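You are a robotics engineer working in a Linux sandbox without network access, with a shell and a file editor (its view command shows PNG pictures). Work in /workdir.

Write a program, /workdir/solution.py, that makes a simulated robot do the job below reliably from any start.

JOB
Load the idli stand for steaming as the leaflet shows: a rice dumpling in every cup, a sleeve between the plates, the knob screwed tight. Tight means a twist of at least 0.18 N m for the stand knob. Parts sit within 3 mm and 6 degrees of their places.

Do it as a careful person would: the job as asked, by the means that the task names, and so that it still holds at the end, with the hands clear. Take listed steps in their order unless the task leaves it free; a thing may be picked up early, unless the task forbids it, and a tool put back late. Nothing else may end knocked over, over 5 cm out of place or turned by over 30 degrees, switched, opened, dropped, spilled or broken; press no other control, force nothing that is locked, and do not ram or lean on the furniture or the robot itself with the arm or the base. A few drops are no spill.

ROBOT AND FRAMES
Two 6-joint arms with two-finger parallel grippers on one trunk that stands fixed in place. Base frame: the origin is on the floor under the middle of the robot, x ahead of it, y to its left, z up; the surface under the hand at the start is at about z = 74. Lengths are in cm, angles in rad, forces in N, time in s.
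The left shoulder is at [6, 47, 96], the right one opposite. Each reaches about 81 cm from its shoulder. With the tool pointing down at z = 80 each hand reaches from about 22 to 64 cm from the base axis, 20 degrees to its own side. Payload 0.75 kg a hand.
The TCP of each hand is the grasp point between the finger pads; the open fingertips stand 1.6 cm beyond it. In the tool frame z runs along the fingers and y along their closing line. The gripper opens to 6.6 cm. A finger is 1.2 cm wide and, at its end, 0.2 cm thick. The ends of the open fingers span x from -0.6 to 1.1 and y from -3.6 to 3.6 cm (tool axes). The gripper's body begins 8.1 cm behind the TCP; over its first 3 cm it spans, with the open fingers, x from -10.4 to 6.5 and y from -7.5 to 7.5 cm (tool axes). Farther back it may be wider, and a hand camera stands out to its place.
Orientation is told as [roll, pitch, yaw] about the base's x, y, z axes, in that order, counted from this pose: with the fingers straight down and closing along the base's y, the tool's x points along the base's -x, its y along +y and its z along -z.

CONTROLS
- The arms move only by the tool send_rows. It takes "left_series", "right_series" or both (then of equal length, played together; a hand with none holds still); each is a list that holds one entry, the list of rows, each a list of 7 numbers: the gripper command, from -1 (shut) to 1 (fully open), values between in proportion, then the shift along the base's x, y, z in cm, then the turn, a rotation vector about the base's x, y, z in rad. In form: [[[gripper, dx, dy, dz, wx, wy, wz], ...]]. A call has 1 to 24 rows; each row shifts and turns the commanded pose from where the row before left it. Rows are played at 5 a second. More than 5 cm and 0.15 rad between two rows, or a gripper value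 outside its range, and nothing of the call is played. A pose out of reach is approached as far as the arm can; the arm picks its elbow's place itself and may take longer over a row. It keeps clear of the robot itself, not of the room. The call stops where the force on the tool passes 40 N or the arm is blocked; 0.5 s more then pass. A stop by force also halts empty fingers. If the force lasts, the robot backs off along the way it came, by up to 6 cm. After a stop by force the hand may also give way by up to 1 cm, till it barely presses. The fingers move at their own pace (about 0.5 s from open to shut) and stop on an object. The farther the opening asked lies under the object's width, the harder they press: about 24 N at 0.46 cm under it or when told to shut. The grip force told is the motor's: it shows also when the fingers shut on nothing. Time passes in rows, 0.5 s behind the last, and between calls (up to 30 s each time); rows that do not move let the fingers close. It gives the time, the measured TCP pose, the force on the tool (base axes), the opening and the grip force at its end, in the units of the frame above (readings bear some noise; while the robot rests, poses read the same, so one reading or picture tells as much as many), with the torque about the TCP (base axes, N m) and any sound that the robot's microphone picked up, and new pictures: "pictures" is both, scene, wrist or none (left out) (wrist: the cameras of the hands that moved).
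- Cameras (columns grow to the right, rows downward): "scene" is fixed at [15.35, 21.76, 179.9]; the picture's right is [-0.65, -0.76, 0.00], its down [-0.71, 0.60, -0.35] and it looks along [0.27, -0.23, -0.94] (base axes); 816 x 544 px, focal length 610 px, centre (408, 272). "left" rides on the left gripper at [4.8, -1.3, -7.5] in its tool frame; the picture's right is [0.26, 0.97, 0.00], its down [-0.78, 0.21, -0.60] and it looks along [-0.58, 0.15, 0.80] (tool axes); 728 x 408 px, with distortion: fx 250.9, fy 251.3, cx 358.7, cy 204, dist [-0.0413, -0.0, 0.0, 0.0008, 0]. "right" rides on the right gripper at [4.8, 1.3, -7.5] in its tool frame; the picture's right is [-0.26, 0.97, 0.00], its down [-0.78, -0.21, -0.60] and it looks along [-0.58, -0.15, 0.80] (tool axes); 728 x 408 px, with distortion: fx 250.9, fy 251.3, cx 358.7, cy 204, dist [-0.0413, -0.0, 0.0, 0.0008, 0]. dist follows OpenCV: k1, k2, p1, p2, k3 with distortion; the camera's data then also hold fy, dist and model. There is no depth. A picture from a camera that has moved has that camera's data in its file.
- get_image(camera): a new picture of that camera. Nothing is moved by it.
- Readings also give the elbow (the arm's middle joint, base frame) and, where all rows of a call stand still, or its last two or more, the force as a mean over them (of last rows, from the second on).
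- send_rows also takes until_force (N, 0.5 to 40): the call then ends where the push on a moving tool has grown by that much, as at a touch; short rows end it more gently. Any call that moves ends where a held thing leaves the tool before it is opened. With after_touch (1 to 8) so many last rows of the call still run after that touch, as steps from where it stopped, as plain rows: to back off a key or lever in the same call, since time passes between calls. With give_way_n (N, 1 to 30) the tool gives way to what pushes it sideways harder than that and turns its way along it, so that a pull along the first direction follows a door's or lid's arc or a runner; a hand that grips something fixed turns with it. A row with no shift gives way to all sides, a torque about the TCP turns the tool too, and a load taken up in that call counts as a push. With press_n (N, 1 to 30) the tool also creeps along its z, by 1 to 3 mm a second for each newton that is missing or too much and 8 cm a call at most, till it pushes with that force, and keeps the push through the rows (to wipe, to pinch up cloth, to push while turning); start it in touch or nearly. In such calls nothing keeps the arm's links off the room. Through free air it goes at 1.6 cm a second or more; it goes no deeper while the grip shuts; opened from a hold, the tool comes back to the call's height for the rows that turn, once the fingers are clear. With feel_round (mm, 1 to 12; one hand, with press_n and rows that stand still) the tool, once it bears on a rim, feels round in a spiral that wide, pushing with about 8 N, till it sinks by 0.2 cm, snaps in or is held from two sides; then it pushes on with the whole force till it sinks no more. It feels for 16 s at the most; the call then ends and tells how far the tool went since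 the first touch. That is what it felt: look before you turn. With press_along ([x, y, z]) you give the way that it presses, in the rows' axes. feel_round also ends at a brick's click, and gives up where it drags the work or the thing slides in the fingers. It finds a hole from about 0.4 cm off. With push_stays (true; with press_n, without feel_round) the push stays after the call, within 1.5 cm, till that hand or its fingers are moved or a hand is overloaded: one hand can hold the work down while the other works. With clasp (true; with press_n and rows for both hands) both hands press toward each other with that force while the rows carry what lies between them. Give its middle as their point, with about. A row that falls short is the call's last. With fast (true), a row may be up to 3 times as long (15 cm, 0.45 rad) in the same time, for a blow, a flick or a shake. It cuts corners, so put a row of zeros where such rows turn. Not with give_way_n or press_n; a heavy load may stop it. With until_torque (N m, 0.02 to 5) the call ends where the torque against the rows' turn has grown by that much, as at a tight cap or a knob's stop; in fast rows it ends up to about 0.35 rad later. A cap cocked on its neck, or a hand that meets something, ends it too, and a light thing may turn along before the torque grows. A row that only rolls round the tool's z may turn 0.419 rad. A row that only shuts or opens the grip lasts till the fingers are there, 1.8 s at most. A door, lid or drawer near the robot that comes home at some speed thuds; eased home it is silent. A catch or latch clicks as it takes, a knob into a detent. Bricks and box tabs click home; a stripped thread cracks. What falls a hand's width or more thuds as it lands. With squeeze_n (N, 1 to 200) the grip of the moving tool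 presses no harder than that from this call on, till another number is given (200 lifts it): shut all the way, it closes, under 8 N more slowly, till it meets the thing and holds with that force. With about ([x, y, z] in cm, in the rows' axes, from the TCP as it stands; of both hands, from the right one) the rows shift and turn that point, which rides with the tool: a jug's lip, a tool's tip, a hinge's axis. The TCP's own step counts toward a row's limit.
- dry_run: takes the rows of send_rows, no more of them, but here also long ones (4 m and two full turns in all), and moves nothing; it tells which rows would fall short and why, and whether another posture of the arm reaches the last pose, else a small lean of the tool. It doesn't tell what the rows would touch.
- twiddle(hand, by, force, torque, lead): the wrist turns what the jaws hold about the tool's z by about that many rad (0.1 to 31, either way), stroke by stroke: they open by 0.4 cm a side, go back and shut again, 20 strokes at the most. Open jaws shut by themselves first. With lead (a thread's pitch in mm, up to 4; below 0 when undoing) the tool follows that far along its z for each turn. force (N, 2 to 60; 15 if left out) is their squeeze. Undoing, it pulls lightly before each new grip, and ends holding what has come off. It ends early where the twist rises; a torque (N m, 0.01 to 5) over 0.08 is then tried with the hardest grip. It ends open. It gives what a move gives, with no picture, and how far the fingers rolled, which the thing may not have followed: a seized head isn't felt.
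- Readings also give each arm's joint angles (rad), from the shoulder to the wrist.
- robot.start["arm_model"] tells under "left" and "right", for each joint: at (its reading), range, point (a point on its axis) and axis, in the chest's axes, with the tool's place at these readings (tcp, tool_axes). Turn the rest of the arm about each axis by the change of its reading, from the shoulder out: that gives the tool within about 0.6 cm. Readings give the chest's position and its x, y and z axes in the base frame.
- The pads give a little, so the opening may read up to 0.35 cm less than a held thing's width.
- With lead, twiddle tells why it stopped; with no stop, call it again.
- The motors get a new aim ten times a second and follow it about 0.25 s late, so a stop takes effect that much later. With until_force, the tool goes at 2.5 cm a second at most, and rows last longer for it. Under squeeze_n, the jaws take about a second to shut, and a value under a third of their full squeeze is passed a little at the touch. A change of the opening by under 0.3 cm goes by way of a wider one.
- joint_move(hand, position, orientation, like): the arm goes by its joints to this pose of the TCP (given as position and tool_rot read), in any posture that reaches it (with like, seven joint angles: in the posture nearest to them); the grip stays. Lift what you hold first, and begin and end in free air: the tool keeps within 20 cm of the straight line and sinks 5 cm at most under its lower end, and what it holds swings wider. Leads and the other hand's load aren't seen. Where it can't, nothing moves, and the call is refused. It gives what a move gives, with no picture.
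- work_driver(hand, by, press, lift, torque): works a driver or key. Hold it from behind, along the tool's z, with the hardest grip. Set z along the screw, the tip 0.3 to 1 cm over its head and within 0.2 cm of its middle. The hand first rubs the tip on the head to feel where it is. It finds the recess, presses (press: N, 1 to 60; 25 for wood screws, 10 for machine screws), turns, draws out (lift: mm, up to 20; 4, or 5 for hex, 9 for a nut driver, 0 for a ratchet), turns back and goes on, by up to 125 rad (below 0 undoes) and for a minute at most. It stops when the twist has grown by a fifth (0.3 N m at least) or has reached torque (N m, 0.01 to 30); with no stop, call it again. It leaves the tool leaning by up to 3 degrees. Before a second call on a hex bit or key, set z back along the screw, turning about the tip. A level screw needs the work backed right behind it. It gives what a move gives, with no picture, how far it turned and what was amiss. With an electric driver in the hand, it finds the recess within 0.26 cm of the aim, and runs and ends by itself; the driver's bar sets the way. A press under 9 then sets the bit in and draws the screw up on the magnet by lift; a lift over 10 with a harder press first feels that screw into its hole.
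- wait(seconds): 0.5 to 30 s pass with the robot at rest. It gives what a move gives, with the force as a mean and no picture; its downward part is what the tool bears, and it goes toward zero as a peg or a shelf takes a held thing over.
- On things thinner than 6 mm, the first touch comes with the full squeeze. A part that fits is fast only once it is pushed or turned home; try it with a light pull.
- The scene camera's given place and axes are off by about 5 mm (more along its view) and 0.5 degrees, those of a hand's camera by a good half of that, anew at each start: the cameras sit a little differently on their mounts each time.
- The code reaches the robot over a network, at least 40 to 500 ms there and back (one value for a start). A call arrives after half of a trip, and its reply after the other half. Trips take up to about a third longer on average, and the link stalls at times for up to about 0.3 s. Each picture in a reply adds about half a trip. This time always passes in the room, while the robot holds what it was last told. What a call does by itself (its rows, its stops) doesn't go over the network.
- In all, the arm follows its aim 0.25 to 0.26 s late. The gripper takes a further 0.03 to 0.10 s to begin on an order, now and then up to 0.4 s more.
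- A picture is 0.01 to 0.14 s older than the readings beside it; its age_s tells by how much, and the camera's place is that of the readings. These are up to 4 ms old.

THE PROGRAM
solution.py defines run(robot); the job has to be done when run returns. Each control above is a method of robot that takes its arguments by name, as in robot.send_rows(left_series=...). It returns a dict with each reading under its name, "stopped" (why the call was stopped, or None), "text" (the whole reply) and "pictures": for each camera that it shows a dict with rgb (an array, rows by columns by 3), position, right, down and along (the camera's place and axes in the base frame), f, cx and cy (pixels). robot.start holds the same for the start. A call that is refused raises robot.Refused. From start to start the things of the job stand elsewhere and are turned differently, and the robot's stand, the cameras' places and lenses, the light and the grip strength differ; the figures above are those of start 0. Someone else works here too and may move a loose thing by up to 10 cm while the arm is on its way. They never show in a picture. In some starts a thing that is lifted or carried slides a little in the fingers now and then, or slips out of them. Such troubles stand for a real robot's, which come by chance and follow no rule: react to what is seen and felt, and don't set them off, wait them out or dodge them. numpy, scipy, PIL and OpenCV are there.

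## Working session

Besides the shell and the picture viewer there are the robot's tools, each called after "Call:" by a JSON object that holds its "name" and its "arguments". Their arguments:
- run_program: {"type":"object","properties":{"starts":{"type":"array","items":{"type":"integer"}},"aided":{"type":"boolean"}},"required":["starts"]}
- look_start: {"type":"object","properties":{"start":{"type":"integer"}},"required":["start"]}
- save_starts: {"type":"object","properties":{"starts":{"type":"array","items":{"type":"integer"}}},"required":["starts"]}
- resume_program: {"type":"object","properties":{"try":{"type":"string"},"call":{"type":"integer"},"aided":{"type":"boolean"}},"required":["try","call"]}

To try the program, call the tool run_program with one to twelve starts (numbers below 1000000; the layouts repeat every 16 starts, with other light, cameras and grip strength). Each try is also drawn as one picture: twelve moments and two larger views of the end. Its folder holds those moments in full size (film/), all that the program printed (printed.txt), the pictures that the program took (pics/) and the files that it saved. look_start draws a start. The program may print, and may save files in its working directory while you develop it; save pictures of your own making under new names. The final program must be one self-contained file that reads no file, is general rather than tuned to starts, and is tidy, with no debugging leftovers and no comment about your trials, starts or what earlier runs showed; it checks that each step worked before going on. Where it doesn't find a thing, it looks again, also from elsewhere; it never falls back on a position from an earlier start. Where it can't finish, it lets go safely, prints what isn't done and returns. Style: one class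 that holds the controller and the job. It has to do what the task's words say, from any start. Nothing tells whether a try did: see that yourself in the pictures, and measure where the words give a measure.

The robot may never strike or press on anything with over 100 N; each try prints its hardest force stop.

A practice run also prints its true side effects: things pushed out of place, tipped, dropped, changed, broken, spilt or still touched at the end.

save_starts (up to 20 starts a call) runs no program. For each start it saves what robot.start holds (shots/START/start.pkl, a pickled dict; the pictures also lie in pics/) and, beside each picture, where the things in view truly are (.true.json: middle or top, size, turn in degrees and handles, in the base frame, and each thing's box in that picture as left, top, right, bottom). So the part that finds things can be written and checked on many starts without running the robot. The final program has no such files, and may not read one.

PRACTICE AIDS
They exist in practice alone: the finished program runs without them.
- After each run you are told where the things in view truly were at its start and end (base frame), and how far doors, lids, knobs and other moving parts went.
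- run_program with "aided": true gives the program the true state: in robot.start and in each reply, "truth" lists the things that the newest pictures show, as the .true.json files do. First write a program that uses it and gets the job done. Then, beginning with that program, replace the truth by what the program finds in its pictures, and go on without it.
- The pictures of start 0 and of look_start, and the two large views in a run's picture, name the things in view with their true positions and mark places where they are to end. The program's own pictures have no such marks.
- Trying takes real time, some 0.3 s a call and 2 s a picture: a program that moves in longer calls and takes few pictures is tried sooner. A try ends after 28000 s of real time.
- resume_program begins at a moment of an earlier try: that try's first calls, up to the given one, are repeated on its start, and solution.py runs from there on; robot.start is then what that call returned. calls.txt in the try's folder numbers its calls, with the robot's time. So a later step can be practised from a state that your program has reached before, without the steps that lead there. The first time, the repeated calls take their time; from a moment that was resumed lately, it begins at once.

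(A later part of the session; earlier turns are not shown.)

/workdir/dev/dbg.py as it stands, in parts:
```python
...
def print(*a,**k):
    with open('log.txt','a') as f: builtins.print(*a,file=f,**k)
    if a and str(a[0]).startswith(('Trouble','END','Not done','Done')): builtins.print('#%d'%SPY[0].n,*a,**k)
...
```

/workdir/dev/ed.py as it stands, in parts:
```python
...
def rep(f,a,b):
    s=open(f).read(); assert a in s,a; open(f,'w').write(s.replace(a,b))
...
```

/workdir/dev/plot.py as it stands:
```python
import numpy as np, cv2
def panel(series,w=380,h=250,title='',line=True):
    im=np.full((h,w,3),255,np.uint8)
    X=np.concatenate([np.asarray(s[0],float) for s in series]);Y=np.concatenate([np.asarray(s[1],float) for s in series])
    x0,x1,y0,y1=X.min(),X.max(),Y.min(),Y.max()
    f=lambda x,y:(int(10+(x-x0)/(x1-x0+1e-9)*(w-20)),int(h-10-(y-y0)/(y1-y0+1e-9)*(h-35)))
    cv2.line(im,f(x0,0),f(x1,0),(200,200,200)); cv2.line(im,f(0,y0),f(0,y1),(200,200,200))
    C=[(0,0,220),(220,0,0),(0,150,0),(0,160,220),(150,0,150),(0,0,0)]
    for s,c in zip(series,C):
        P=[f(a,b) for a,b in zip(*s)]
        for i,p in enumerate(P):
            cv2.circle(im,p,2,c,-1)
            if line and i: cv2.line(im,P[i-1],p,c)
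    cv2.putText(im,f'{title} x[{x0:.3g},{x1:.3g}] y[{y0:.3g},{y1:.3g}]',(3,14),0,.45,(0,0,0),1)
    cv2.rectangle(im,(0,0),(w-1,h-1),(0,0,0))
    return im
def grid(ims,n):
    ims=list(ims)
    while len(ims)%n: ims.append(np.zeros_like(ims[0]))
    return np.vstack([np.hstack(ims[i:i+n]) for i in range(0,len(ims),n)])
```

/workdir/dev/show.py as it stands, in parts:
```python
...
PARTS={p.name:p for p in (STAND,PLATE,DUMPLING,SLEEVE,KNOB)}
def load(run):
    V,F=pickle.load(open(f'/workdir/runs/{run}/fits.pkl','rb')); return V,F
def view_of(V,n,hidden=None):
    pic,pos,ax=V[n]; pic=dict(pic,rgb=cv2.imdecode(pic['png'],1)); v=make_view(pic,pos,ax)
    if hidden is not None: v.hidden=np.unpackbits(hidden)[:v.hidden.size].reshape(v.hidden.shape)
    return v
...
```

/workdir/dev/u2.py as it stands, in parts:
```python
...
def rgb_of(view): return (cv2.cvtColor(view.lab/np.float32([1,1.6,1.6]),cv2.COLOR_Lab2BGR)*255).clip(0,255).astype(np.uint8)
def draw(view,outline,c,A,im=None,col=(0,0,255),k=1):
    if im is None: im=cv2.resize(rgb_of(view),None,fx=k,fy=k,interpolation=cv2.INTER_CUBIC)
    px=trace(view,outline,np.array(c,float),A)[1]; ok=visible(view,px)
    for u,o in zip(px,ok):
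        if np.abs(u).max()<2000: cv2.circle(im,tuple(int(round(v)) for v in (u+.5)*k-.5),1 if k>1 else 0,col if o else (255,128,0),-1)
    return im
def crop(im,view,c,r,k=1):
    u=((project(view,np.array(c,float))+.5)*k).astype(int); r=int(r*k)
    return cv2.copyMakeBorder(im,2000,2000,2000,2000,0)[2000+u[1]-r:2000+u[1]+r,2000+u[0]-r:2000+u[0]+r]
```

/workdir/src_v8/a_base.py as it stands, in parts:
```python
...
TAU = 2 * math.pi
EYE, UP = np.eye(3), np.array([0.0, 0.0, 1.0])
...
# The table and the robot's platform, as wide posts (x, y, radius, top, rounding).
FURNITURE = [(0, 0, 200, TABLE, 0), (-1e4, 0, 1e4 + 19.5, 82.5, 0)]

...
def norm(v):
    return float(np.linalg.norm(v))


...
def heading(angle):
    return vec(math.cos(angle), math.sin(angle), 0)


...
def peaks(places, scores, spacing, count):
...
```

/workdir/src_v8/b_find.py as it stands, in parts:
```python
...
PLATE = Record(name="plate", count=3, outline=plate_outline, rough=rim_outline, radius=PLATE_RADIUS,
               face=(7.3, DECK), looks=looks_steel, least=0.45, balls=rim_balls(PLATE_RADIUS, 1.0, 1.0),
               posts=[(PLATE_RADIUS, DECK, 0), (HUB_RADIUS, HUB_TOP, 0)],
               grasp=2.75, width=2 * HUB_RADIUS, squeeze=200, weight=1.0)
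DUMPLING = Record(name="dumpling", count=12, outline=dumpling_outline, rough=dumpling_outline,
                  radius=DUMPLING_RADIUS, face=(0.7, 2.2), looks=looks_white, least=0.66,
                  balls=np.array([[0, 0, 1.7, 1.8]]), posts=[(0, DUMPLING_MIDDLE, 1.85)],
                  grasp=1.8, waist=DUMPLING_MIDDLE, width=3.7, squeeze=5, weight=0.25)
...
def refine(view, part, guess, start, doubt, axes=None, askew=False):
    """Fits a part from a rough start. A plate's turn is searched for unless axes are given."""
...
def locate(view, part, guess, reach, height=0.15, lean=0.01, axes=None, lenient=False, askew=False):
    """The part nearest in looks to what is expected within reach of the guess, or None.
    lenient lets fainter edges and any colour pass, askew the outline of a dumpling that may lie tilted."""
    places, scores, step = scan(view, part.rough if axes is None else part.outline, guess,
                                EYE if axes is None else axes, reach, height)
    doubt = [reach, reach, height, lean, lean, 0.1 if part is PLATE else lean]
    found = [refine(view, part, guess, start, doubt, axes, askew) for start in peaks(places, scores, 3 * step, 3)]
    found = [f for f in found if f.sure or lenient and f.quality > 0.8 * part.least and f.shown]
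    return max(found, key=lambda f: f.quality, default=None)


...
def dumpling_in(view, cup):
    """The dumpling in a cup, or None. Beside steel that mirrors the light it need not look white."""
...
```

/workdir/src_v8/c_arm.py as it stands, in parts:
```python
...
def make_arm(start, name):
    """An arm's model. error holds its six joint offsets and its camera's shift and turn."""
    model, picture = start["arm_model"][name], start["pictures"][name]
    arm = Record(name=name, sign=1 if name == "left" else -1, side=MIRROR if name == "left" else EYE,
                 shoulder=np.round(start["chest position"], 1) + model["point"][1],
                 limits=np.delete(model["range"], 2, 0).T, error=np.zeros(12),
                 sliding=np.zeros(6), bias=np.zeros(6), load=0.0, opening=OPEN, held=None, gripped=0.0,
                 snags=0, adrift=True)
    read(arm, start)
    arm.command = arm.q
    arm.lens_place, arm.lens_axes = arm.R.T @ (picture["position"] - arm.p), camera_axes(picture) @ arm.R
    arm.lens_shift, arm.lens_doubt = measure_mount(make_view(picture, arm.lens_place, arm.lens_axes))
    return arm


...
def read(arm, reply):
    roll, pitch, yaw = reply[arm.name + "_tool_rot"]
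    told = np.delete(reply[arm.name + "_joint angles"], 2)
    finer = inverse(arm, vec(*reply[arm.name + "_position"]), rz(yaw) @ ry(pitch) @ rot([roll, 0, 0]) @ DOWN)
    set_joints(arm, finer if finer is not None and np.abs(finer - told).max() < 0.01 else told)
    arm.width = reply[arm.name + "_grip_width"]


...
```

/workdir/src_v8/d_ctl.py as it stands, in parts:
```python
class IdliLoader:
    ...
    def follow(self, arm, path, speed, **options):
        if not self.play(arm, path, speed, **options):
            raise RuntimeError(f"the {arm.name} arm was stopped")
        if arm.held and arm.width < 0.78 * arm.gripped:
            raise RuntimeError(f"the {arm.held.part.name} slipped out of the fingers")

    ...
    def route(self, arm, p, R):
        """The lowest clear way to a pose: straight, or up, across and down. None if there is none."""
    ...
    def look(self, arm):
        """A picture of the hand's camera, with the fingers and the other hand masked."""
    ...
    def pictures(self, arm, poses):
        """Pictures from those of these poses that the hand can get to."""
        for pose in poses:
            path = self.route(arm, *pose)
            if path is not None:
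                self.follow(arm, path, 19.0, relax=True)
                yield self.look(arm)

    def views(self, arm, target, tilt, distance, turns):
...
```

```bash
cd /workdir && cat dev/dbg.py | head -120; cat dev/r5.py; cat dev/g3.py
```

```text
import pickle, traceback, time, os, zlib, base64
np.set_printoptions(precision=2,suppress=True,linewidth=200)
import builtins
def print(*a,**k):
    with open('log.txt','a') as f: builtins.print(*a,file=f,**k)
    if a and str(a[0]).startswith(('Trouble','END','Not done','Done')): builtins.print('#%d'%SPY[0].n,*a,**k)
class Spy:
    def __init__(s,robot,n=0): s.r=robot; s.start=robot.start; s.Refused=robot.Refused; s.truth=robot.start.get('truth'); s.n=n; s.t=0; s.last=robot.start; s.tt={}
    def __getattr__(s,name):
        def f(**k):
            if s.t>CAP[0]: raise TimeoutError('cap')
            o=getattr(s.r,name)(**k); s.n+=1; s.t=o.get('time',s.t)
            if 'left_position' in o: s.last=o
            if 'truth' in o: s.truth=o['truth']
            extra=[l for l in o['text'].split('\n') if not l.startswith(('time','left_','right_','chest','taken','left joints allow','right joints allow','truth','stops so far'))]
            if o.get('stopped') or extra: print('  #%d %s'%(s.n,name),o.get('stopped'),extra)
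            for t in s.truth or []:
                c=t['centre']
                if t['name'] in('idli plate','idli stand') and apart(c,SITE)<2.5 and c[2]<87.6:
                    key=(t['name'],round(c[2])); old=s.tt.get(key)
                    if old and (abs(wrap(t['yaw']-old[2],360))>=2 or apart(c,old)>=0.2): print('   SHIFT #%d'%s.n,key,old,'->',(*c[:2],t['yaw']),[f.name for f in traceback.extract_stack() if f.name not in('f','send','call','play','follow','move','run')][-3:]); old=None
                    if not old: s.tt[key]=(*c[:2],t['yaw'])
            P=[t for t in s.truth or [] if t['name']=='idli plate' and apart(t['centre'],SITE)<4 and 87<t['centre'][2]<87.8]
            for t in P and s.truth or []:
                if 'dumpl' in t['name'] and abs(t['centre'][2]-87.7)<.25 and apart(t['centre'],P[0]['centre'])<5.3:
                    rel=rz(-deg(P[0]['yaw']-45))@(vec(*t['centre'])-P[0]['centre']); k=round(bearing(rel)/(TAU/4))%4; e=(rel-4.5*heading(k*TAU/4))[:2]; old=s.tt.get(('d',k))
                    if old is None or norm(e-old)>.15:
                        s.tt['d',k]=e
                        if old is not None: print('   DMOVE #%d'%s.n,k,old,'->',e,[f.name for f in traceback.extract_stack() if f.name not in('f','send','call','play','follow','move','run')][-3:])
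            if o.get('stopped') and 'left the tool' in o['stopped']: print('   SLIP',s.t,o['left_position'],o['right_position'])
            if TRACE[0] and name!='get_image':
                a,w=TRACE[0]; print('      #%d t=%.1f'%(s.n,s.t),o[a+'_position'],'w',o[a+'_grip_width'],o[a+'_finger_force'],'F',o[a+'_ft_force'],[(*t['centre'],t['yaw'],t['tilt']) for t in s.truth or [] if any(x in t['name'] for x in w) and apart(t['centre'],o[a+'_position'])<7])
            return o
        return f
CAP=[1350]; TRACE=[None]; SPY=[None]; VIEWS={}; FITS=[]; VERBOSE=[True]
def tr(job,name,near=None): return [(*t['centre'],t['yaw'],t['tilt']) for t in job.robot.truth or [] if name in t['name'] and (near is None or apart(t['centre'],near)<9)]
_mv=make_view
def make_view(picture,position,axes):
    v=_mv(picture,position,axes); v.n=SPY[0].n if SPY[0] else 0
    VIEWS[v.n]=(dict({k:picture[k] for k in picture if k!='rgb'},png=cv2.imencode('.png',picture['rgb'])[1]),position,axes); return v
def _log(view,name,guess,f,extra=()):
    FITS.append((view.n,name,guess,f and (f.place,f.axes,f.quality,f.seen),np.packbits(view.hidden),extra))
    if VERBOSE[0]: print('    #%d %s'%(view.n,name),guess,f and ('d',(f.place-guess).round(2).tolist(),'q %.2f seen %.2f'%(f.quality,f.seen),np.degrees(rotvec(f.axes)).round(1).tolist()))
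_loc=locate
def locate(view,part,guess,*a,**k):
    f=_loc(view,part,guess,*a,**k); _log(view,part.name,guess.copy(),f,(a,k)); return f
_rod=locate_rod
def locate_rod(view,foot,low):
    f=_rod(view,foot,low)
    if f: f.axes,f.seen=EYE,0
    _log(view,'rod',foot+ROD_TOP*UP,f,low); return f
def _wrap(name,show):
    g=getattr(IdliLoader,name)
    def f(self,*a,**k):
        r=g(self,*a,**k)
        if VERBOSE[0]: show(self,r,*a,**k)
        return r
    setattr(IdliLoader,name,f)
def _mvshow(s,r,arm,p,R,**k):
    if k.get('speed',8)<=5 and VERBOSE[0]>1: print('    #%d move'%s.robot.n,arm.name[0],p,'err',arm.p-p,np.degrees(rotvec(arm.R@R.T)).round(1),'F',s.robot.last[arm.name+'_ft_force'],'w',arm.width)
_wrap('move',_mvshow)
def _off(s,arm):
    st=tr(s,'idli stand'); return [vec(*t[:2])-st[0][:2] for t in tr(s,arm.held.part.name,SITE) if t[2]>90 and st and t[2]<97 and (arm.held.part is not PLATE or t[2]>91)]
_pd=IdliLoader.push_down
def push_down(s,arm,R,top,depths):
    c=s.carry; log=[]
    def carry(arm,place,R,**k):
        c(arm,place,R,**k); log.append('%.1f:%s%s'%(place[2]-top[2],(in_hand(arm).place-place).round(2),_off(s,arm) if len(log)<2 else ''))
    s.carry=carry
    try: r=_pd(s,arm,R,top,depths)
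    finally: del s.carry; print('   PUSH #%d'%s.robot.n,arm.held and arm.held.part.name,*log)
    print('   PUSHED',r); return r
IdliLoader.push_down=push_down
_wrap('roll',lambda s,r,arm,a,**k:print('   roll #%d %.2f'%(s.robot.n,arm.q[5]),arm.p,'M',s.robot.last['right_torque'][2],'F',s.robot.last['right_ft_force'],r,tr(s,'knob'),tr(s,'idli stand')))
_wrap('take',lambda s,r,arm,t,R:print('   took t=%.1f'%s.robot.t,t.part.name,t.place,'yaw %.0f tilt %.0f'%(np.degrees(bearing(R[:,2])),np.degrees(math.acos(-R[2,2]))),'w',arm.width,tr(s,t.part.name,t.place)))
_wrap('search',lambda s,r,spot,fallen=0:print('   searched #%d t=%.0f'%(s.robot.n,s.robot.t),spot,fallen,[(t.part.name,t.place,t.axes[:,2]) for t in s.loose if t.part in (SLEEVE,KNOB) or s.on_plate(t)],'missing',[s.missing(p) for p in PARTS.values()]))
_wrap('set_aside',lambda s,r,arm:print('   set aside #%d'%s.robot.n,s.loose[-1].part.name,s.loose[-1].place,tr(s,s.loose[-1].part.name,s.loose[-1].place)))
def _toff(s):
    P=[t for t in tr(s,'idli plate',SITE) if abs(t[2]-1.6-s.on_stand(PLATE)[-1].place[2])<1]; out=[]
    for t in s.upper_load():
        if t.part is not DUMPLING: continue
        e=(t.place-s.cup_at(t.place))[:2].round(2).tolist(); T=[d for d in tr(s,'dumpl',t.place) if apart(d,t.place)<2 and P and abs(d[2]-P[0][2]-.3)<.7]
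        if T:
            cs=[vec(*P[0][:3])+4.5*heading(deg(P[0][3]-45+90*k)) for k in range(4)]; c=min(cs,key=lambda c:apart(c,T[0])); out.append((e,(T[0][:2]-c[:2]).round(2).tolist(),T[0][4],t.sound))
        else: out.append((e,None))
    return out
_wrap('gauge_cups',lambda s,r:print('   gauged #%d'%s.robot.n,_toff(s)))
_dp=dumpling_pose
def dumpling_pose(views,middle):
    r=_dp(views,middle); print('   pose #%d'%SPY[0].n,len(views),middle,r and (r.place,r.axes[:,2],r.sound),tr(Record(robot=SPY[0]),'dumpl',None) and [t for t in tr(Record(robot=SPY[0]),'dumpl') if apart(t,middle)<2]); return r
_wrap('grip_knob',lambda s,r,arm:print('   gripknob #%d'%s.robot.n,arm.p,s.stand.place,tr(s,'knob'),tr(s,'idli stand')))
PARTS={p.name:p for p in (STAND,PLATE,DUMPLING,SLEEVE,KNOB)}
def _enc(t): return t and dict(vars(t),part=t.part.name)
def _dec(t): return t and Record(**{'sound':True,**t,'part':PARTS[t['part']]})
def state(x):
    return pickle.dumps(dict(n=x.robot.n,arms=[dict(vars(a),held=_enc(a.held)) for a in x.arms],scene_error=x.scene_error,tight=x.tight,settled=x.settled,touch_ups=x.touch_ups,turnings=x.turnings,ready=x.ready,**{k:[_enc(t) for t in getattr(x,k)] for k in ('loose','stack','misses','lost')}))
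def restore(robot,blob):
    d=pickle.loads(blob); x=object.__new__(IdliLoader); x.robot=SPY[0]=Spy(robot,d['n']); x.scene_error=d['scene_error']; x.tight=d.get('tight',False); x.settled=d.get('settled',0); x.touch_ups=d.get('touch_ups',0); x.turnings=d.get('turnings',0); x.ready=d.get('ready',True); x.clock=robot.start['time']; x.last_places={}
    x.arms=x.left,x.right=tuple(Record(**{'snags':0,**a,'held':_dec(a['held'])}) for a in d['arms'])
    for k in ('loose','stack','misses','lost'): setattr(x,k,[_dec(t) for t in d.get(k,[])])
    return x
def mark(x,label):
    print('== #%d t=%.0f %s'%(x.robot.n,x.robot.t,label)); open('state_%d.pkl'%x.robot.n,'wb').write(state(x))
def dump(): pickle.dump((VIEWS,FITS),open('fits.pkl','wb'))

def tall(x): return [(t['name'].split()[-1][:5],*t['centre'],t['yaw'],t['tilt']) for t in x.robot.truth or [] if apart(t['centre'],SITE)<9]
def _step(name):
    g=getattr(IdliLoader,name)
    def f(self):
        mark(self,name)
        try: g(self)
        finally: print('T',tall(self))
    f.__name__=name; setattr(IdliLoader,name,f)
for _n in 'bring_stand add_plate add_dumpling centre_dumpling lift_out turn_plate add_sleeve add_knob tighten recover'.split():
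    if hasattr(IdliLoader,_n): _step(_n)
from r1 import *
S=sorted(glob.glob('runs/027_start57/state_*.pkl'),key=lambda f:int(f.split('_')[-1][:-4]))
for f in (S[5],S[-3]):
  x=restore(f)
  for a in x.arms: set_joints(a,joints_for(a,*x.rest_pose(a)))
  print(len(x.stack),x.stand.place,[(t.part.name,t.place[:2]) for t in x.loose if t.place[1]>0])
  for spot in [(30,22),(33,22),(27,22),(30,28),(30,17),(33,16),(27,16),(36,14)]:
   out=[]
   for part in (DUMPLING,SLEEVE,KNOB):
    d=make_thing(part,(*spot,TABLE)); x.loose.append(d)
    out.append([round(float(x.best_attitude(x.right,d,[t],range(-90,91,10))[0]),1) for t in (36,42,48,54,57,60)])
    x.loose.pop()
   print(spot,*out)
from show import *
V,F=load('030_start80')
for f in F:
    if f[0] in (369,371) and f[1]=='sleeve':
        v=view_of(V,f[0],f[4]); a,k=f[5]; print(f[0],a[:3],k)
        r=u2.refine(v,SLEEVE,f[2],f[2],[.6,.6,.8,.04,.04,.04],a[3]); print(r.place-f[2],r.quality,r.seen,r.sure)
        r=u2.fit(v,sleeve_outline,f[2],a[3],[.6,.6,.8,.04,.04,.04],(2,2)); print(r.place-f[2],r.quality,r.seen)
```

```bash
cd /workdir && cat dev/ed.py && python3 - <<'E'
import sys; sys.path.insert(0,'dev')
from ed import *
rep(A,"(-1e4, 0, 1e4 + 19.5, 82.5, 0)]","(-1e4, 0, 1e4 + 19.5, 82.5, 1.5)]")
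rep(C,"snags=0, adrift=True)","snags=0, barred=[], adrift=True)")
rep(D,'''        """Pictures from those of these poses that the hand can get to."""
        for pose in poses:
            path = self.route(arm, *pose)
            if path is not None:
                self.follow(arm, path, 19.0, relax=True)
                yield self.look(arm)
''','''        """Pictures from those of these poses that the hand can get to, and at which it was never stopped."""
        for pose in poses:
            path = self.route(arm, *pose)
            if path is not None and all(np.abs(path[-1] - q).max() > 0.1 for q in arm.barred):
                arm.barred.append(path[-1])
                self.follow(arm, path, 19.0, relax=True)
                arm.barred.pop()
                yield self.look(arm)
''')
rep('dev/dbg.py',"{'snags':0,**a","{'snags':0,'barred':[],**a")
E
cat dev/r1.py | head -30; cat dev/g2.py; cat dev/show.py | head -30; cat mk.sh
```

```text
def sub(f,a,b,new):
    s=open(f).read(); i=s.index(a); j=s.index(b,i) if b else len(s); open(f,'w').write(s[:i]+new+s[j:])
def rep(f,a,b):
    s=open(f).read(); assert a in s,a; open(f,'w').write(s.replace(a,b))
A,B,C,D,J='src/a_base.py','src/b_find.py','src/c_arm.py','src/d_ctl.py','src/e_job.py'
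import sys; sys.path.insert(0,'/workdir/dev')
from show import *
def restore(f):
    d=pickle.load(open(f,'rb')); x=object.__new__(IdliLoader); dec=lambda t:t and Record(**{'sound':True,**t,'part':PARTS[t['part']]}); x.turnings=0
    x.arms=x.left,x.right=tuple(Record(**dict(a,held=dec(a['held']))) for a in d['arms']); x.scene_error=d['scene_error']; x.settled=d['settled']; x.touch_ups=d['touch_ups']; x.tight=d['tight']
    for k in ('loose','stack','misses','lost'): setattr(x,k,[dec(t) for t in d.get(k,[])])
    return x
if __name__=='__main__':
    x=restore('runs/026_start37/state_434.pkl')
    s=[t for t in x.loose if t.part is SLEEVE][0]; print(s.place,x.right.shoulder,x.right.limits,x.right.error[:6])
    for arm in x.arms:
      for tilt in (48,51,54,57,60,63):
        R=attitude(bearing(s.place-arm.shoulder),deg(tilt)); p=grasp_point(s,R); q=inverse(arm,p,R)
        print(arm.name,tilt,None if q is None else q-arm.error[:6],x.ease(arm,s,R), None if q is None else gap_to_posts(arm_balls(arm,q-arm.error[:6],4.2),x.posts(but=s)))
    import json
    for f in sorted(glob.glob('shots/*/pics/*scene*.true.json'))[:16]:
        T=json.load(open(f)); T=T if isinstance(T,list) else T.get('things',T)
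        print(f.split('/')[1],[(t['name'][-4:],t['centre'][:2],round(apart(t['centre'],x.right.shoulder))) for t in T if 'sleeve' in t['name'] or 'knob' in t['name']])
from show import *
import re
Q=[]
for run in sorted(glob.glob('/workdir/runs/029_*')):
    L=open(run+'/log.txt').read().split('\n'); ns=[int(l.split()[1][1:]) for l in L if l.startswith('   gauged')]
    V,F=load(run.split('/')[-1])
    for n in ns:
        for f in [f for f in F if f[0]==n and f[1]=='dumpling']:
            v=view_of(V,n,f[4]); a=u2.dumpling_in(v,f[2]); b=u2.fit(v,dumpling_outline,f[2],EYE,[.5,.5,.02,0,0,0])
            Q.append((a.quality,b.quality,apart(a.place,b.place),run[-2:],n,(a.place-f[2]).round(2)[:2],(b.place-f[2]).round(2)[:2]))
Q.sort(key=lambda q:q[0]); 
for q in Q[:8]+[q for q in Q if q[2]>.04]: print('%.2f %.2f %.2f'%q[:3],*q[3:])
import sys; sys.path.insert(0,'/workdir/dev')
from u2 import *
import u2
PARTS={p.name:p for p in (STAND,PLATE,DUMPLING,SLEEVE,KNOB)}
def load(run):
    V,F=pickle.load(open(f'/workdir/runs/{run}/fits.pkl','rb')); return V,F
def view_of(V,n,hidden=None):
    pic,pos,ax=V[n]; pic=dict(pic,rgb=cv2.imdecode(pic['png'],1)); v=make_view(pic,pos,ax)
    if hidden is not None: v.hidden=np.unpackbits(hidden)[:v.hidden.size].reshape(v.hidden.shape)
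    return v
def overlay(V,F,n,k=1,r=None):
    fs=[f for f in F if f[0]==n]; v=view_of(V,n); im=cv2.resize(rgb_of(v),None,fx=k,fy=k,interpolation=cv2.INTER_CUBIC); im=(255*(im/255.)**.8).astype(np.uint8); c=None
    for _,name,guess,f,hid,extra in fs:
        v=view_of(V,n,hid)
        ol=(lambda eye:flanks(ROD_RADIUS,extra-ROD_TOP+.3,-.1,40,eye)) if name=='rod' else PARTS[name].outline
        if f: draw(v,ol,f[0],f[1],im,k=k)
        else: draw(v,ol,guess,EYE,im,col=(0,255,0),k=k)
        c=(f[0] if f else guess)+(0 if name=='rod' else 1)*UP
    if r and c is not None: im=crop(im,v,c,r,k).copy()
    cv2.putText(im,str(n),(4,18),0,.6,(0,255,255),2); return im
if __name__=='__main__':
    V,F=load(sys.argv[1]); ns=[int(a) for a in sys.argv[2].split(',')]; k=float(sys.argv[3]) if len(sys.argv)>3 else 1; r=int(sys.argv[4]) if len(sys.argv)>4 else None
    ims=[overlay(V,F,n,k,r) for n in ns]; h=max(i.shape[0] for i in ims); w=max(i.shape[1] for i in ims)
    ims=[cv2.copyMakeBorder(i,0,h-i.shape[0],0,w-i.shape[1],0) for i in ims]
    cv2.imwrite('/workdir/dev/a.png',grid(ims,max(1,min(len(ims),1650//w))))
#!/bin/bash
# usage: mk.sh experiment.py [state.pkl]
cd /workdir
cat src/[a-y]_*.py dev/dbg.py > solution.py
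if [ -n "$2" ]; then python3 -c "import base64,sys;print('BLOB=base64.b64decode(%r)'%base64.b64encode(open('$2','rb').read()))" >> solution.py; fi
cat $1 >> solution.py
python3 -c "import solution"
```

```bash
cd /workdir && cat dev/u2.py | head -12; cat > dev/g4.py <<'E'
from show import *
import sys,collections
from multiprocessing import Pool
def one(run):
    V,F=load(run); out=[]; cnt=collections.Counter()
    for n,name,guess,res,hid,extra in F:
        if name=='rod': continue
        a,k=extra; d=dict(height=.15,lean=.01,axes=None,lenient=False,askew=False); d.update(zip(['reach','height','lean','axes','lenient','askew'],a)); d.update(k)
        part=PARTS[name]; v=view_of(V,n,hid); r=d['reach']; doubt=[r,r,d['height'],d['lean'],d['lean'],.1 if part is PLATE else d['lean']]
        f=u2.refine(v,part,guess,guess,doubt,d['axes'],d['askew']); cnt[name]+=1
        ok=f.sure or d['lenient'] and f.quality>.8*part.least and f.shown
        if ok and (res is None or f.quality>res[2] and norm(f.place-res[0])>.12):
            out.append((run,n,name,r,d['lenient'],'new q %.2f'%f.quality,(f.place-guess).round(2).tolist(),res and ('old q %.2f'%res[2],(res[0]-guess).round(2).tolist())))
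    return out,cnt
if __name__=='__main__':
    runs=[r.split('/')[-1] for r in sorted(glob.glob('/workdir/runs/030_*')) if os.path.isdir(r)][:int(sys.argv[1])]
    with Pool(2) as P:
        for out,cnt in P.imap(one,runs):
            for o in out: print(*o)
            print(dict(cnt),flush=True)
E
cd dev && time timeout 570 python3 - <<'E'
import sys,os
sys.argv=['g4','12']
src=open('g4.py').read().replace("import sys,collections","import sys,collections,os")
open('g4.py','w').write(src)
os.system('python3 g4.py 12')
E
```

```text
import sys,os,pickle,json,time,glob
sys.path.insert(0,'/workdir/dev')
exec(compile(''.join(open(_f).read() for _f in sorted(glob.glob('/workdir/src/[a-y]_*.py'))),'src','exec'))
from plot import panel,grid
np.set_printoptions(precision=2,suppress=True,linewidth=200)
def rgb_of(view): return (cv2.cvtColor(view.lab/np.float32([1,1.6,1.6]),cv2.COLOR_Lab2BGR)*255).clip(0,255).astype(np.uint8)
def draw(view,outline,c,A,im=None,col=(0,0,255),k=1):
    if im is None: im=cv2.resize(rgb_of(view),None,fx=k,fy=k,interpolation=cv2.INTER_CUBIC)
    px=trace(view,outline,np.array(c,float),A)[1]; ok=visible(view,px)
    for u,o in zip(px,ok):
        if np.abs(u).max()<2000: cv2.circle(im,tuple(int(round(v)) for v in (u+.5)*k-.5),1 if k>1 else 0,col if o else (255,128,0),-1)
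    return im
030_start71 140 plate 1.2 False new q 0.65 [-0.01, 0.0, -0.03] ('old q 0.56', [0.04, 0.15, -0.07])
030_start71 271 plate 1.2 False new q 0.79 [-0.0, 0.01, -0.05] ('old q 0.62', [0.05, 0.04, -0.22])
030_start71 287 dumpling 0.6 False new q 0.70 [-0.03, 0.04, -0.06] None
030_start71 429 plate 1.2 False new q 0.74 [0.02, 0.03, -0.02] ('old q 0.59', [0.03, 0.11, -0.18])
030_start71 442 plate 1.2 False new q 0.79 [-0.01, -0.02, -0.03] ('old q 0.62', [0.06, 0.1, -0.02])
{'stand': 2, 'plate': 98, 'dumpling': 138, 'sleeve': 6, 'knob': 18}
030_start72 103 dumpling 0.6 False new q 0.72 [0.1, 0.03, 0.01] None
030_start72 155 plate 1.2 False new q 0.74 [-0.01, 0.09, 0.08] ('old q 0.62', [0.04, 0.24, 0.05])
030_start72 310 plate 1.2 False new q 0.77 [0.07, 0.09, -0.02] ('old q 0.58', [0.15, 0.17, -0.08])
030_start72 407 plate 0.9 True new q 0.60 [0.41, 0.09, 0.1] ('old q 0.59', [0.43, 0.26, 0.09])
030_start72 479 plate 1.2 False new q 0.78 [0.01, 0.05, 0.07] ('old q 0.55', [0.07, 0.19, 0.04])
030_start72 484 dumpling 0.6 True new q 0.78 [0.08, 0.12, 0.08] None
030_start72 533 knob 0.8 True new q 0.79 [0.02, -0.03, 0.04] ('old q 0.79', [0.11, -0.02, -0.07])
030_start72 699 dumpling 0.6 True new q 0.60 [0.01, 0.15, -0.01] ('old q 0.54', [0.33, 0.27, -0.01])
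{'stand': 2, 'plate': 96, 'dumpling': 118, 'sleeve': 6, 'knob': 18}
030_start73 167 plate 1.2 False new q 0.74 [-0.13, -0.06, -0.4] ('old q 0.73', [-0.18, 0.11, -0.3])
030_start73 201 plate 1.2 False new q 0.77 [0.03, 0.01, -0.19] ('old q 0.56', [0.09, 0.15, -0.21])
030_start73 201 plate 1.2 False new q 0.77 [0.03, 0.01, -0.19] ('old q 0.59', [0.09, 0.16, -0.21])
030_start73 355 plate 1.2 False new q 0.80 [-0.07, 0.09, -0.26] ('old q 0.69', [0.02, 0.14, -0.38])
030_start73 397 plate 2.0 False new q 0.78 [-0.09, 0.14, -0.19] ('old q 0.69', [0.1, 0.27, -0.33])
030_start73 572 plate 1.2 False new q 0.81 [-0.09, 0.05, -0.22] ('old q 0.61', [0.1, 0.09, -0.28])
{'stand': 2, 'plate': 106, 'dumpling': 161, 'sleeve': 11}
{'stand': 2, 'plate': 96, 'dumpling': 151, 'sleeve': 6, 'knob': 18}
030_start75 139 plate 1.2 False new q 0.73 [-0.02, 0.07, 0.02] ('old q 0.57', [-0.03, 0.24, -0.06])
030_start75 157 plate 1.2 False new q 0.74 [0.02, -0.02, -0.04] ('old q 0.61', [0.09, 0.12, -0.08])
030_start75 448 plate 1.2 False new q 0.79 [-0.0, 0.08, -0.03] ('old q 0.62', [0.01, 0.15, -0.18])
030_start75 467 plate 1.2 False new q 0.85 [0.04, -0.02, -0.01] ('old q 0.58', [0.15, 0.11, -0.06])
{'stand': 2, 'plate': 94, 'dumpling': 112, 'sleeve': 6, 'knob': 18}
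030_start76 118 dumpling 0.6 True new q 0.60 [0.06, 0.04, 0.05] None
030_start76 409 plate 1.2 False new q 0.83 [0.09, -0.03, -0.2] ('old q 0.64', [0.06, 0.07, -0.33])
030_start76 461 plate 1.2 False new q 0.83 [-0.05, -0.03, -0.15] ('old q 0.55', [0.03, 0.09, -0.16])
{'stand': 2, 'plate': 88, 'dumpling': 112, 'sleeve': 6, 'knob': 18}
030_start77 193 plate 1.2 False new q 0.73 [0.0, 0.04, -0.03] ('old q 0.61', [0.05, 0.18, -0.05])
030_start77 232 sleeve 0.6 False new q 0.84 [-0.02, -0.18, 0.05] None
030_start77 232 sleeve 0.6 False new q 0.61 [-0.01, -0.1, 0.02] ('old q 0.56', [-0.17, 0.21, -0.3])
030_start77 435 plate 1.2 False new q 0.86 [0.04, -0.04, -0.02] ('old q 0.73', [0.03, 0.03, -0.18])
030_start77 487 plate 1.2 False new q 0.84 [-0.05, 0.02, -0.04] ('old q 0.58', [0.04, 0.15, -0.07])
030_start77 707 dumpling 0.6 True new q 0.99 [0.23, -0.01, 0.02] None
030_start77 707 dumpling 0.6 True new q 0.79 [0.0, 0.0, 0.07] None
{'stand': 2, 'plate': 88, 'dumpling': 117, 'sleeve': 8, 'knob': 18}
030_start78 131 plate 1.2 False new q 0.76 [-0.08, 0.06, -0.03] ('old q 0.64', [-0.09, 0.24, -0.14])
030_start78 477 plate 1.2 False new q 0.88 [-0.03, 0.07, 0.02] ('old q 0.59', [0.07, 0.22, -0.06])
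030_start78 531 dumpling 0.6 True new q 0.75 [0.05, -0.03, 0.07] None
030_start78 650 knob 0.8 True new q 0.80 [0.02, 0.03, -0.13] ('old q 0.75', [0.13, 0.04, -0.04])
030_start78 738 dumpling 0.6 True new q 0.73 [0.01, 0.19, -0.04] ('old q 0.62', [0.28, 0.36, 0.02])
{'stand': 2, 'plate': 93, 'dumpling': 114, 'sleeve': 8, 'knob': 18}
030_start79 137 plate 1.2 False new q 0.66 [-0.06, -0.02, -0.25] ('old q 0.55', [-0.08, 0.13, -0.35])
030_start79 304 plate 1.2 False new q 0.70 [-0.06, 0.07, -0.37] ('old q 0.63', [0.08, 0.11, -0.44])
030_start79 429 plate 1.2 False new q 0.76 [0.07, -0.03, -0.3] ('old q 0.63', [0.02, 0.06, -0.43])
030_start79 715 dumpling 0.6 True new q 0.61 [-0.0, 0.05, 0.02] None
{'stand': 2, 'plate': 90, 'dumpling': 121, 'sleeve': 6, 'knob': 18}
030_start80 191 plate 1.2 False new q 0.92 [-0.02, -0.01, -0.13] ('old q 0.70', [-0.04, 0.16, -0.23])
030_start80 236 sleeve 0.6 False new q 0.78 [0.01, 0.13, -0.0] None
030_start80 236 sleeve 0.6 False new q 0.63 [0.08, -0.11, 0.06] None
030_start80 371 sleeve 0.6 False new q 0.93 [-0.0, 0.01, -0.0] ('old q 0.58', [-0.54, -0.33, 0.05])
030_start80 379 sleeve 0.6 False new q 0.63 [0.02, -0.04, 0.01] ('old q 0.59', [0.44, -0.02, 0.03])
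030_start80 450 dumpling 0.6 True new q 0.76 [0.1, 0.0, 0.03] None
030_start80 505 plate 1.2 False new q 0.84 [0.02, 0.0, -0.16] ('old q 0.67', [0.0, 0.1, -0.31])
{'stand': 6, 'plate': 104, 'dumpling': 113, 'sleeve': 20, 'knob': 18}
030_start81 479 plate 1.2 False new q 0.88 [-0.03, 0.08, -0.03] ('old q 0.63', [0.07, 0.21, -0.09])
030_start81 720 dumpling 0.6 True new q 0.79 [0.1, 0.14, -0.0] ('old q 0.70', [0.33, 0.29, 0.01])
{'stand': 2, 'plate': 90, 'dumpling': 113, 'sleeve': 6, 'knob': 18}
030_start82 76 plate 0.9 True new q 0.59 [0.0, 0.04, 0.16] ('old q 0.58', [0.05, 0.53, 0.11])
030_start82 122 dumpling 0.6 False new q 0.66 [0.05, 0.03, -0.03] None
030_start82 155 plate 1.2 False new q 0.61 [0.05, 0.02, -0.22] ('old q 0.59', [0.02, 0.15, -0.29])
{'stand': 2, 'plate': 94, 'dumpling': 114, 'sleeve': 7, 'knob': 18}
real	0m32.409s
user	1m1.478s
sys	0m1.903s
```

```bash
cd /workdir && python3 - <<'E'
import sys; sys.path.insert(0,'dev')
from ed import *
rep(B,"""    found = [refine(view, part, guess, start, doubt, axes, askew) for start in peaks(places, scores, 3 * step, 3)]
""","""    found = [refine(view, part, guess, start, doubt, axes, askew)
             for start in [guess, *peaks(places, scores, 3 * step, 3)]]
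""")
E
cat > dev/g5.py <<'E'
from show import *
import sys,collections,os
from multiprocessing import Pool
def one(run):
    V,F=load(run); out=[]
    for n,name,guess,res,hid,extra in F:
        if name=='rod': continue
        a,k=extra; d=dict(height=.15,lean=.01,axes=None,lenient=False,askew=False); d.update(zip(['reach','height','lean','axes','lenient','askew'],a)); d.update(k)
        part=PARTS[name]; v=view_of(V,n,hid); r=d['reach']; doubt=[r,r,d['height'],d['lean'],d['lean'],.1 if part is PLATE else d['lean']]
        f=u2.locate(v,part,guess,*a,**k)
        if f is None: continue
        G=[u2.refine(v,part,guess,f.place+.17*heading(j*TAU/6),doubt,d['axes'],d['askew']) for j in range(6)]
        g=max(G,key=lambda g:g.quality)
        if g.quality>f.quality+.04 and norm(g.place-f.place)>.1:
            out.append((run[-2:],n,name,r,d['lenient'],'new q %.2f'%g.quality,(g.place-guess).round(2).tolist(),'old q %.2f'%f.quality,(f.place-guess).round(2).tolist()))
    return out
if __name__=='__main__':
    runs=[r.split('/')[-1] for r in sorted(glob.glob('/workdir/runs/030_*')) if os.path.isdir(r)][:int(sys.argv[1])]
    with Pool(2) as P:
        for out in P.imap(one,runs):
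            for o in out: print(*o,flush=True)
E
cd dev; time timeout 570 python3 g5.py 12; cat > g6.py <<'E'
from show import *
ims=[]
for run,n in (('76',118),('79',715),('72',484),('77',707),('78',531),('80',450),('71',287),('82',122)):
    V,F=load('030_start'+run); fs=[f for f in F if f[0]==n and f[1]=='dumpling' and f[3] is None]
    for f in fs:
        v=view_of(V,n,f[4]); r=u2.dumpling_in(v,f[2]); a,k=f[5]; l=u2.locate(v,DUMPLING,f[2],*a,**k)
        if l is None: continue
        print(run,n,a,k,r and r.quality,l.quality)
        im=cv2.resize(rgb_of(v),None,fx=2,fy=2); draw(v,dumpling_outline,l.place,EYE,im,k=2); c=crop(im,v,l.place+UP,150,2).copy(); cv2.putText(c,f'{run} {n}',(4,18),0,.6,(0,255,255),2); ims.append(cv2.resize(c,(300,300)))
cv2.imwrite('/workdir/dev/a.png',grid(ims,5))
E
python3 g6.py
```

```text
71 140 plate 1.2 False new q 0.67 [-0.01, 0.0, -0.03] old q 0.56 [0.05, 0.15, -0.08]
71 158 plate 1.2 False new q 0.84 [-0.06, -0.14, -0.02] old q 0.66 [-0.08, 0.03, -0.11]
71 840 dumpling 0.6 True new q 0.73 [0.05, -0.01, 0.0] old q 0.68 [-0.17, -0.55, -0.02]
72 277 plate 1.2 False new q 0.68 [0.06, -0.11, 0.05] old q 0.53 [0.05, -0.07, -0.06]
73 70 plate 0.9 True new q 0.70 [-0.32, 0.05, -0.17] old q 0.63 [-0.2, 0.1, -0.16]
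74 74 plate 0.9 True new q 0.73 [-0.8, -0.04, -0.25] old q 0.61 [-0.69, 0.0, -0.24]
74 236 plate 1.2 False new q 0.73 [0.05, -0.12, -0.12] old q 0.63 [0.1, 0.03, -0.16]
74 236 plate 1.2 False new q 0.72 [0.05, -0.12, -0.12] old q 0.64 [0.1, 0.03, -0.17]
76 130 plate 1.2 False new q 0.74 [-0.06, -0.16, -0.14] old q 0.51 [-0.09, 0.0, -0.26]
76 583 knob 0.8 True new q 0.85 [0.01, -0.01, -0.38] old q 0.77 [0.25, 0.07, -0.11]
77 73 plate 0.9 True new q 0.67 [0.03, -0.11, -0.03] old q 0.62 [0.01, 0.31, -0.07]
77 168 plate 1.2 False new q 0.71 [-0.03, -0.06, -0.02] old q 0.62 [-0.04, 0.1, -0.08]
77 232 sleeve 0.6 False new q 0.92 [0.01, -0.05, -0.06] old q 0.84 [-0.02, -0.18, 0.05]
77 232 sleeve 0.6 False new q 0.71 [0.01, -0.37, 0.09] old q 0.61 [-0.01, -0.1, 0.02]
77 339 plate 1.2 False new q 0.76 [-0.09, 0.01, -0.12] old q 0.68 [0.07, 0.05, -0.22]
80 175 plate 1.2 False new q 0.77 [-0.03, -0.01, -0.14] old q 0.59 [0.04, 0.12, -0.16]
81 718 dumpling 0.6 True new q 0.99 [0.15, 0.07, 0.01] old q 0.80 [-0.22, -0.47, -0.02]
82 140 plate 1.2 False new q 0.69 [0.03, -0.07, -0.26] old q 0.59 [0.01, 0.09, -0.34]
82 311 plate 1.2 False new q 0.73 [-0.05, 0.01, -0.33] old q 0.62 [0.09, 0.07, -0.41]
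76 118 (0.6, 0.15) {'lenient': True} 0.5998862743377685 0.6022943973541259
79 715 (0.6, 0.15) {'lenient': True} 0.6066281795501709 0.6061819076538086
72 484 (0.6, 0.15) {'lenient': True} 0.7824771881103516 0.7830174446105957
77 707 (0.6, 0.15) {'lenient': True} None 0.9903892370370718
77 707 (0.6, 0.15) {'lenient': True} 0.7929265975952149 0.7930089950561523
78 531 (0.6, 0.15) {'lenient': True} 0.7641644477844238 0.7516600131988526
80 450 (0.6, 0.15) {'lenient': True} 0.7590794086456298 0.7585346221923828
71 287 (0.6, 0.8, 0.04, array([[ 0.3 , -0.95,  0.  ],
       [ 0.95,  0.3 ,  0.  ],
       [-0.  ,  0.  ,  1.  ]])) {'lenient': False} 0.6190397398812431 0.7024205525716146
82 122 (0.6, 0.8, 0.04, array([[ 0.56,  0.83, -0.  ],
       [-0.83,  0.56,  0.01],
       [ 0.01, -0.  ,  1.  ]])) {'lenient': False} 0.7014774746365018 0.6614480195222078
real	2m42.261s
user	5m13.312s
sys	0m4.094s
```

View /workdir/dev/a.png

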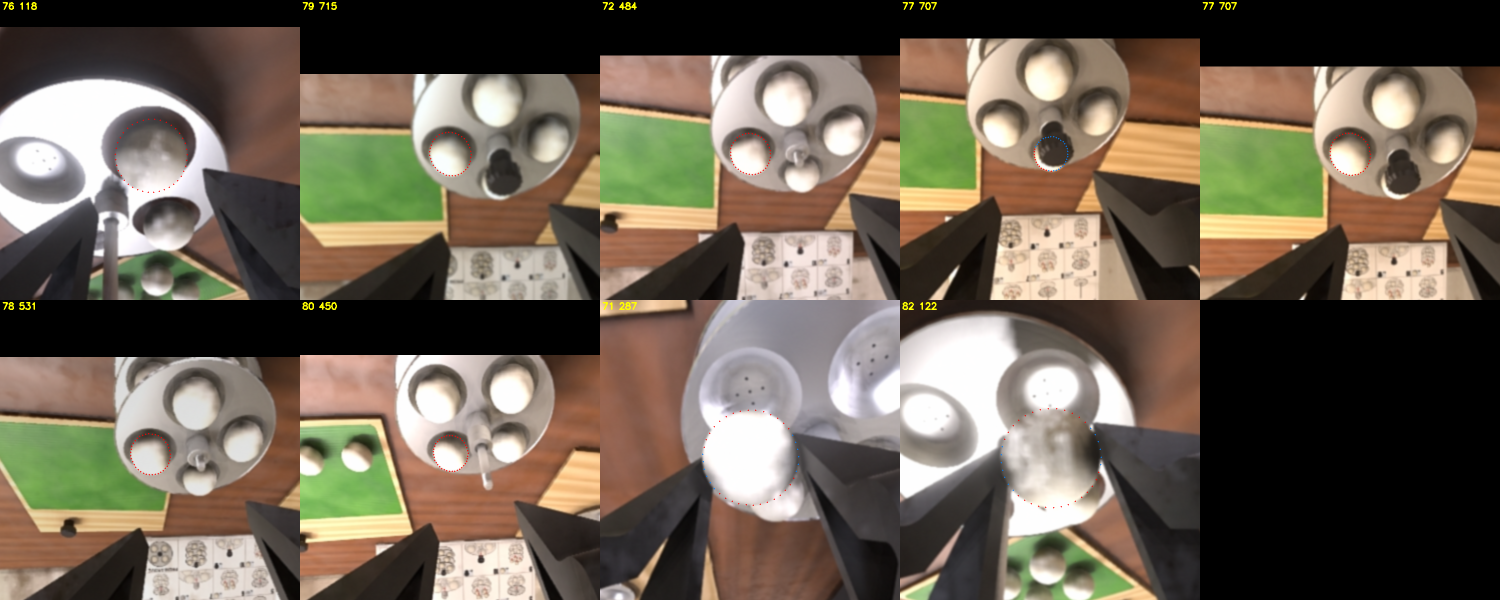

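```bash
cd /workdir && sed -i "s/Record(\*\*dict(a,held=dec(a\['held'\])))/Record(**{'snags':0,'barred':[],**a,'held':dec(a['held'])})/" dev/r1.py && cd dev && sed -i "s#glob.glob('runs/#glob.glob('/workdir/runs/#" r5.py && python3 r5.py; cd .. ; time python3 dev/mock.py "range(16)" 2>&1 | tail -20; python3 dev/lint.py | grep -v "unused local"
```

```text
4 [30.91 -2.55 74.  ] [('plate', array([48.83, 25.37])), ('plate', array([63.07, 33.76]))]
(30, 22) [-9.0, -9.0, -0.2, 1.0, -0.6, -0.9] [-9.0, -9.0, -0.3, -0.6, -0.8, -1.0] [-9.0, -9.0, -0.1, 1.3, -0.6, -0.8]
(33, 22) [-9.0, -9.0, -9.0, -9.0, -0.0, -0.5] [-9.0, -9.0, -9.0, -9.0, -0.0, -0.5] [-9.0, -9.0, -9.0, 1.9, -0.0, -0.5]
(27, 22) [-9.0, -1.0, -1.0, -1.0, -1.0, -1.0] [-9.0, -1.0, -1.0, -1.0, -1.0, -1.0] [-9.0, -1.0, -1.0, -1.0, -1.0, -1.0]
(30, 28) [-9.0, -9.0, -9.0, -9.0, -9.0, -9.0] [-9.0, -9.0, -9.0, -9.0, -9.0, -9.0] [-9.0, -9.0, -9.0, -9.0, -9.0, -9.0]
(30, 17) [2.8, 2.7, -0.3, -0.6, -0.9, -1.0] [2.7, 2.5, -0.4, -0.8, -1.0, -1.0] [2.9, 2.7, -0.2, -0.6, -0.6, -1.0]
(33, 16) [3.0, 2.8, 1.9, -0.6, -1.0, -1.0] [3.0, 2.8, 1.6, -0.9, -1.0, -1.0] [3.0, 2.8, 2.2, -0.1, -0.6, -1.0]
(27, 16) [2.2, 2.2, -0.5, -1.0, -1.0, -1.0] [2.0, -0.1, -1.0, -1.0, -1.0, -1.0] [2.3, 2.5, -0.1, -0.8, -0.6, -1.0]
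(36, 14) [3.0, 2.9, 2.9, 2.5, 1.7, -0.2] [3.0, 2.9, 2.9, 2.4, 1.6, -0.3] [3.0, 3.0, 2.9, 2.7, 1.9, -0.1]
18 [30.99 -2.61 74.  ] []
(30, 22) [-9.0, -9.0, -0.2, -1.0, -1.0, -1.0] [-9.0, -9.0, -0.3, -2.1, -1.0, -1.0] [-9.0, -9.0, -0.1, -1.0, -1.0, -1.0]
(33, 22) [-9.0, -9.0, -9.0, -9.0, -1.2, -1.6] [-9.0, -9.0, -9.0, -9.0, -1.4, -1.7] [-9.0, -9.0, -9.0, -0.2, -0.9, -1.4]
(27, 22) [-9.0, -1.0, -1.0, -1.0, -1.0, -1.0] [-9.0, -1.0, -1.0, -1.0, -1.0, -1.0] [-9.0, -1.0, -1.0, -1.0, -1.0, -1.0]
(30, 28) [-9.0, -9.0, -9.0, -9.0, -9.0, -9.0] [-9.0, -9.0, -9.0, -9.0, -9.0, -9.0] [-9.0, -9.0, -9.0, -9.0, -9.0, -9.0]
(30, 17) [2.0, -0.8, -1.0, -1.0, -1.0, -1.0] [-0.0, -0.9, -1.0, -1.0, -1.0, -1.0] [2.0, -0.7, -1.0, -1.0, -1.0, -1.0]
(33, 16) [-0.1, -1.0, -1.0, -1.0, -1.0, -1.0] [-0.5, -1.0, -1.0, -1.0, -1.0, -1.0] [-0.1, -1.0, -1.0, -1.0, -1.0, -1.0]
(27, 16) [-1.0, -1.0, -1.0, -1.0, -1.0, -1.0] [-1.0, -1.0, -1.0, -1.0, -1.0, -1.0] [-1.0, -1.0, -1.0, -1.0, -1.0, -1.0]
(36, 14) [-1.0, -1.0, -1.0, -1.0, -1.0, -1.0] [-1.0, -1.0, -1.0, -1.0, -1.0, -1.0] [-1.0, -1.0, -1.0, -1.0, -1.0, -1.0]
0 gap 1.25 add_dumpling7 time 537 cpu 5
1 gap 1.25 add_dumpling7 time 538 cpu 4
2 gap 1.25 add_dumpling7 time 537 cpu 5
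3 gap 1.25 add_dumpling7 time 536 cpu 4
4 gap 1.25 add_dumpling7 time 534 cpu 5
5 gap 1.25 add_dumpling7 time 538 cpu 4
6 gap 1.25 add_dumpling7 time 532 cpu 4
7 gap 1.25 add_dumpling7 time 534 cpu 5
8 gap 1.25 add_dumpling7 time 536 cpu 5
9 gap 1.25 add_dumpling7 time 537 cpu 5
10 gap 1.25 add_dumpling7 time 535 cpu 4
11 gap 1.25 add_dumpling7 time 535 cpu 5
12 gap 1.25 add_dumpling7 time 534 cpu 5
13 gap 1.25 add_dumpling7 time 541 cpu 5
14 gap 1.25 add_dumpling7 time 535 cpu 4
15 gap 1.25 add_dumpling7 time 536 cpu 5
unused globals {'run'}
unused methods {'__init__', 'work'} unknown attrs set()
long lines 0 lines 1888
real	1m14.357s
user	1m14.431s
sys	0m0.126s
```

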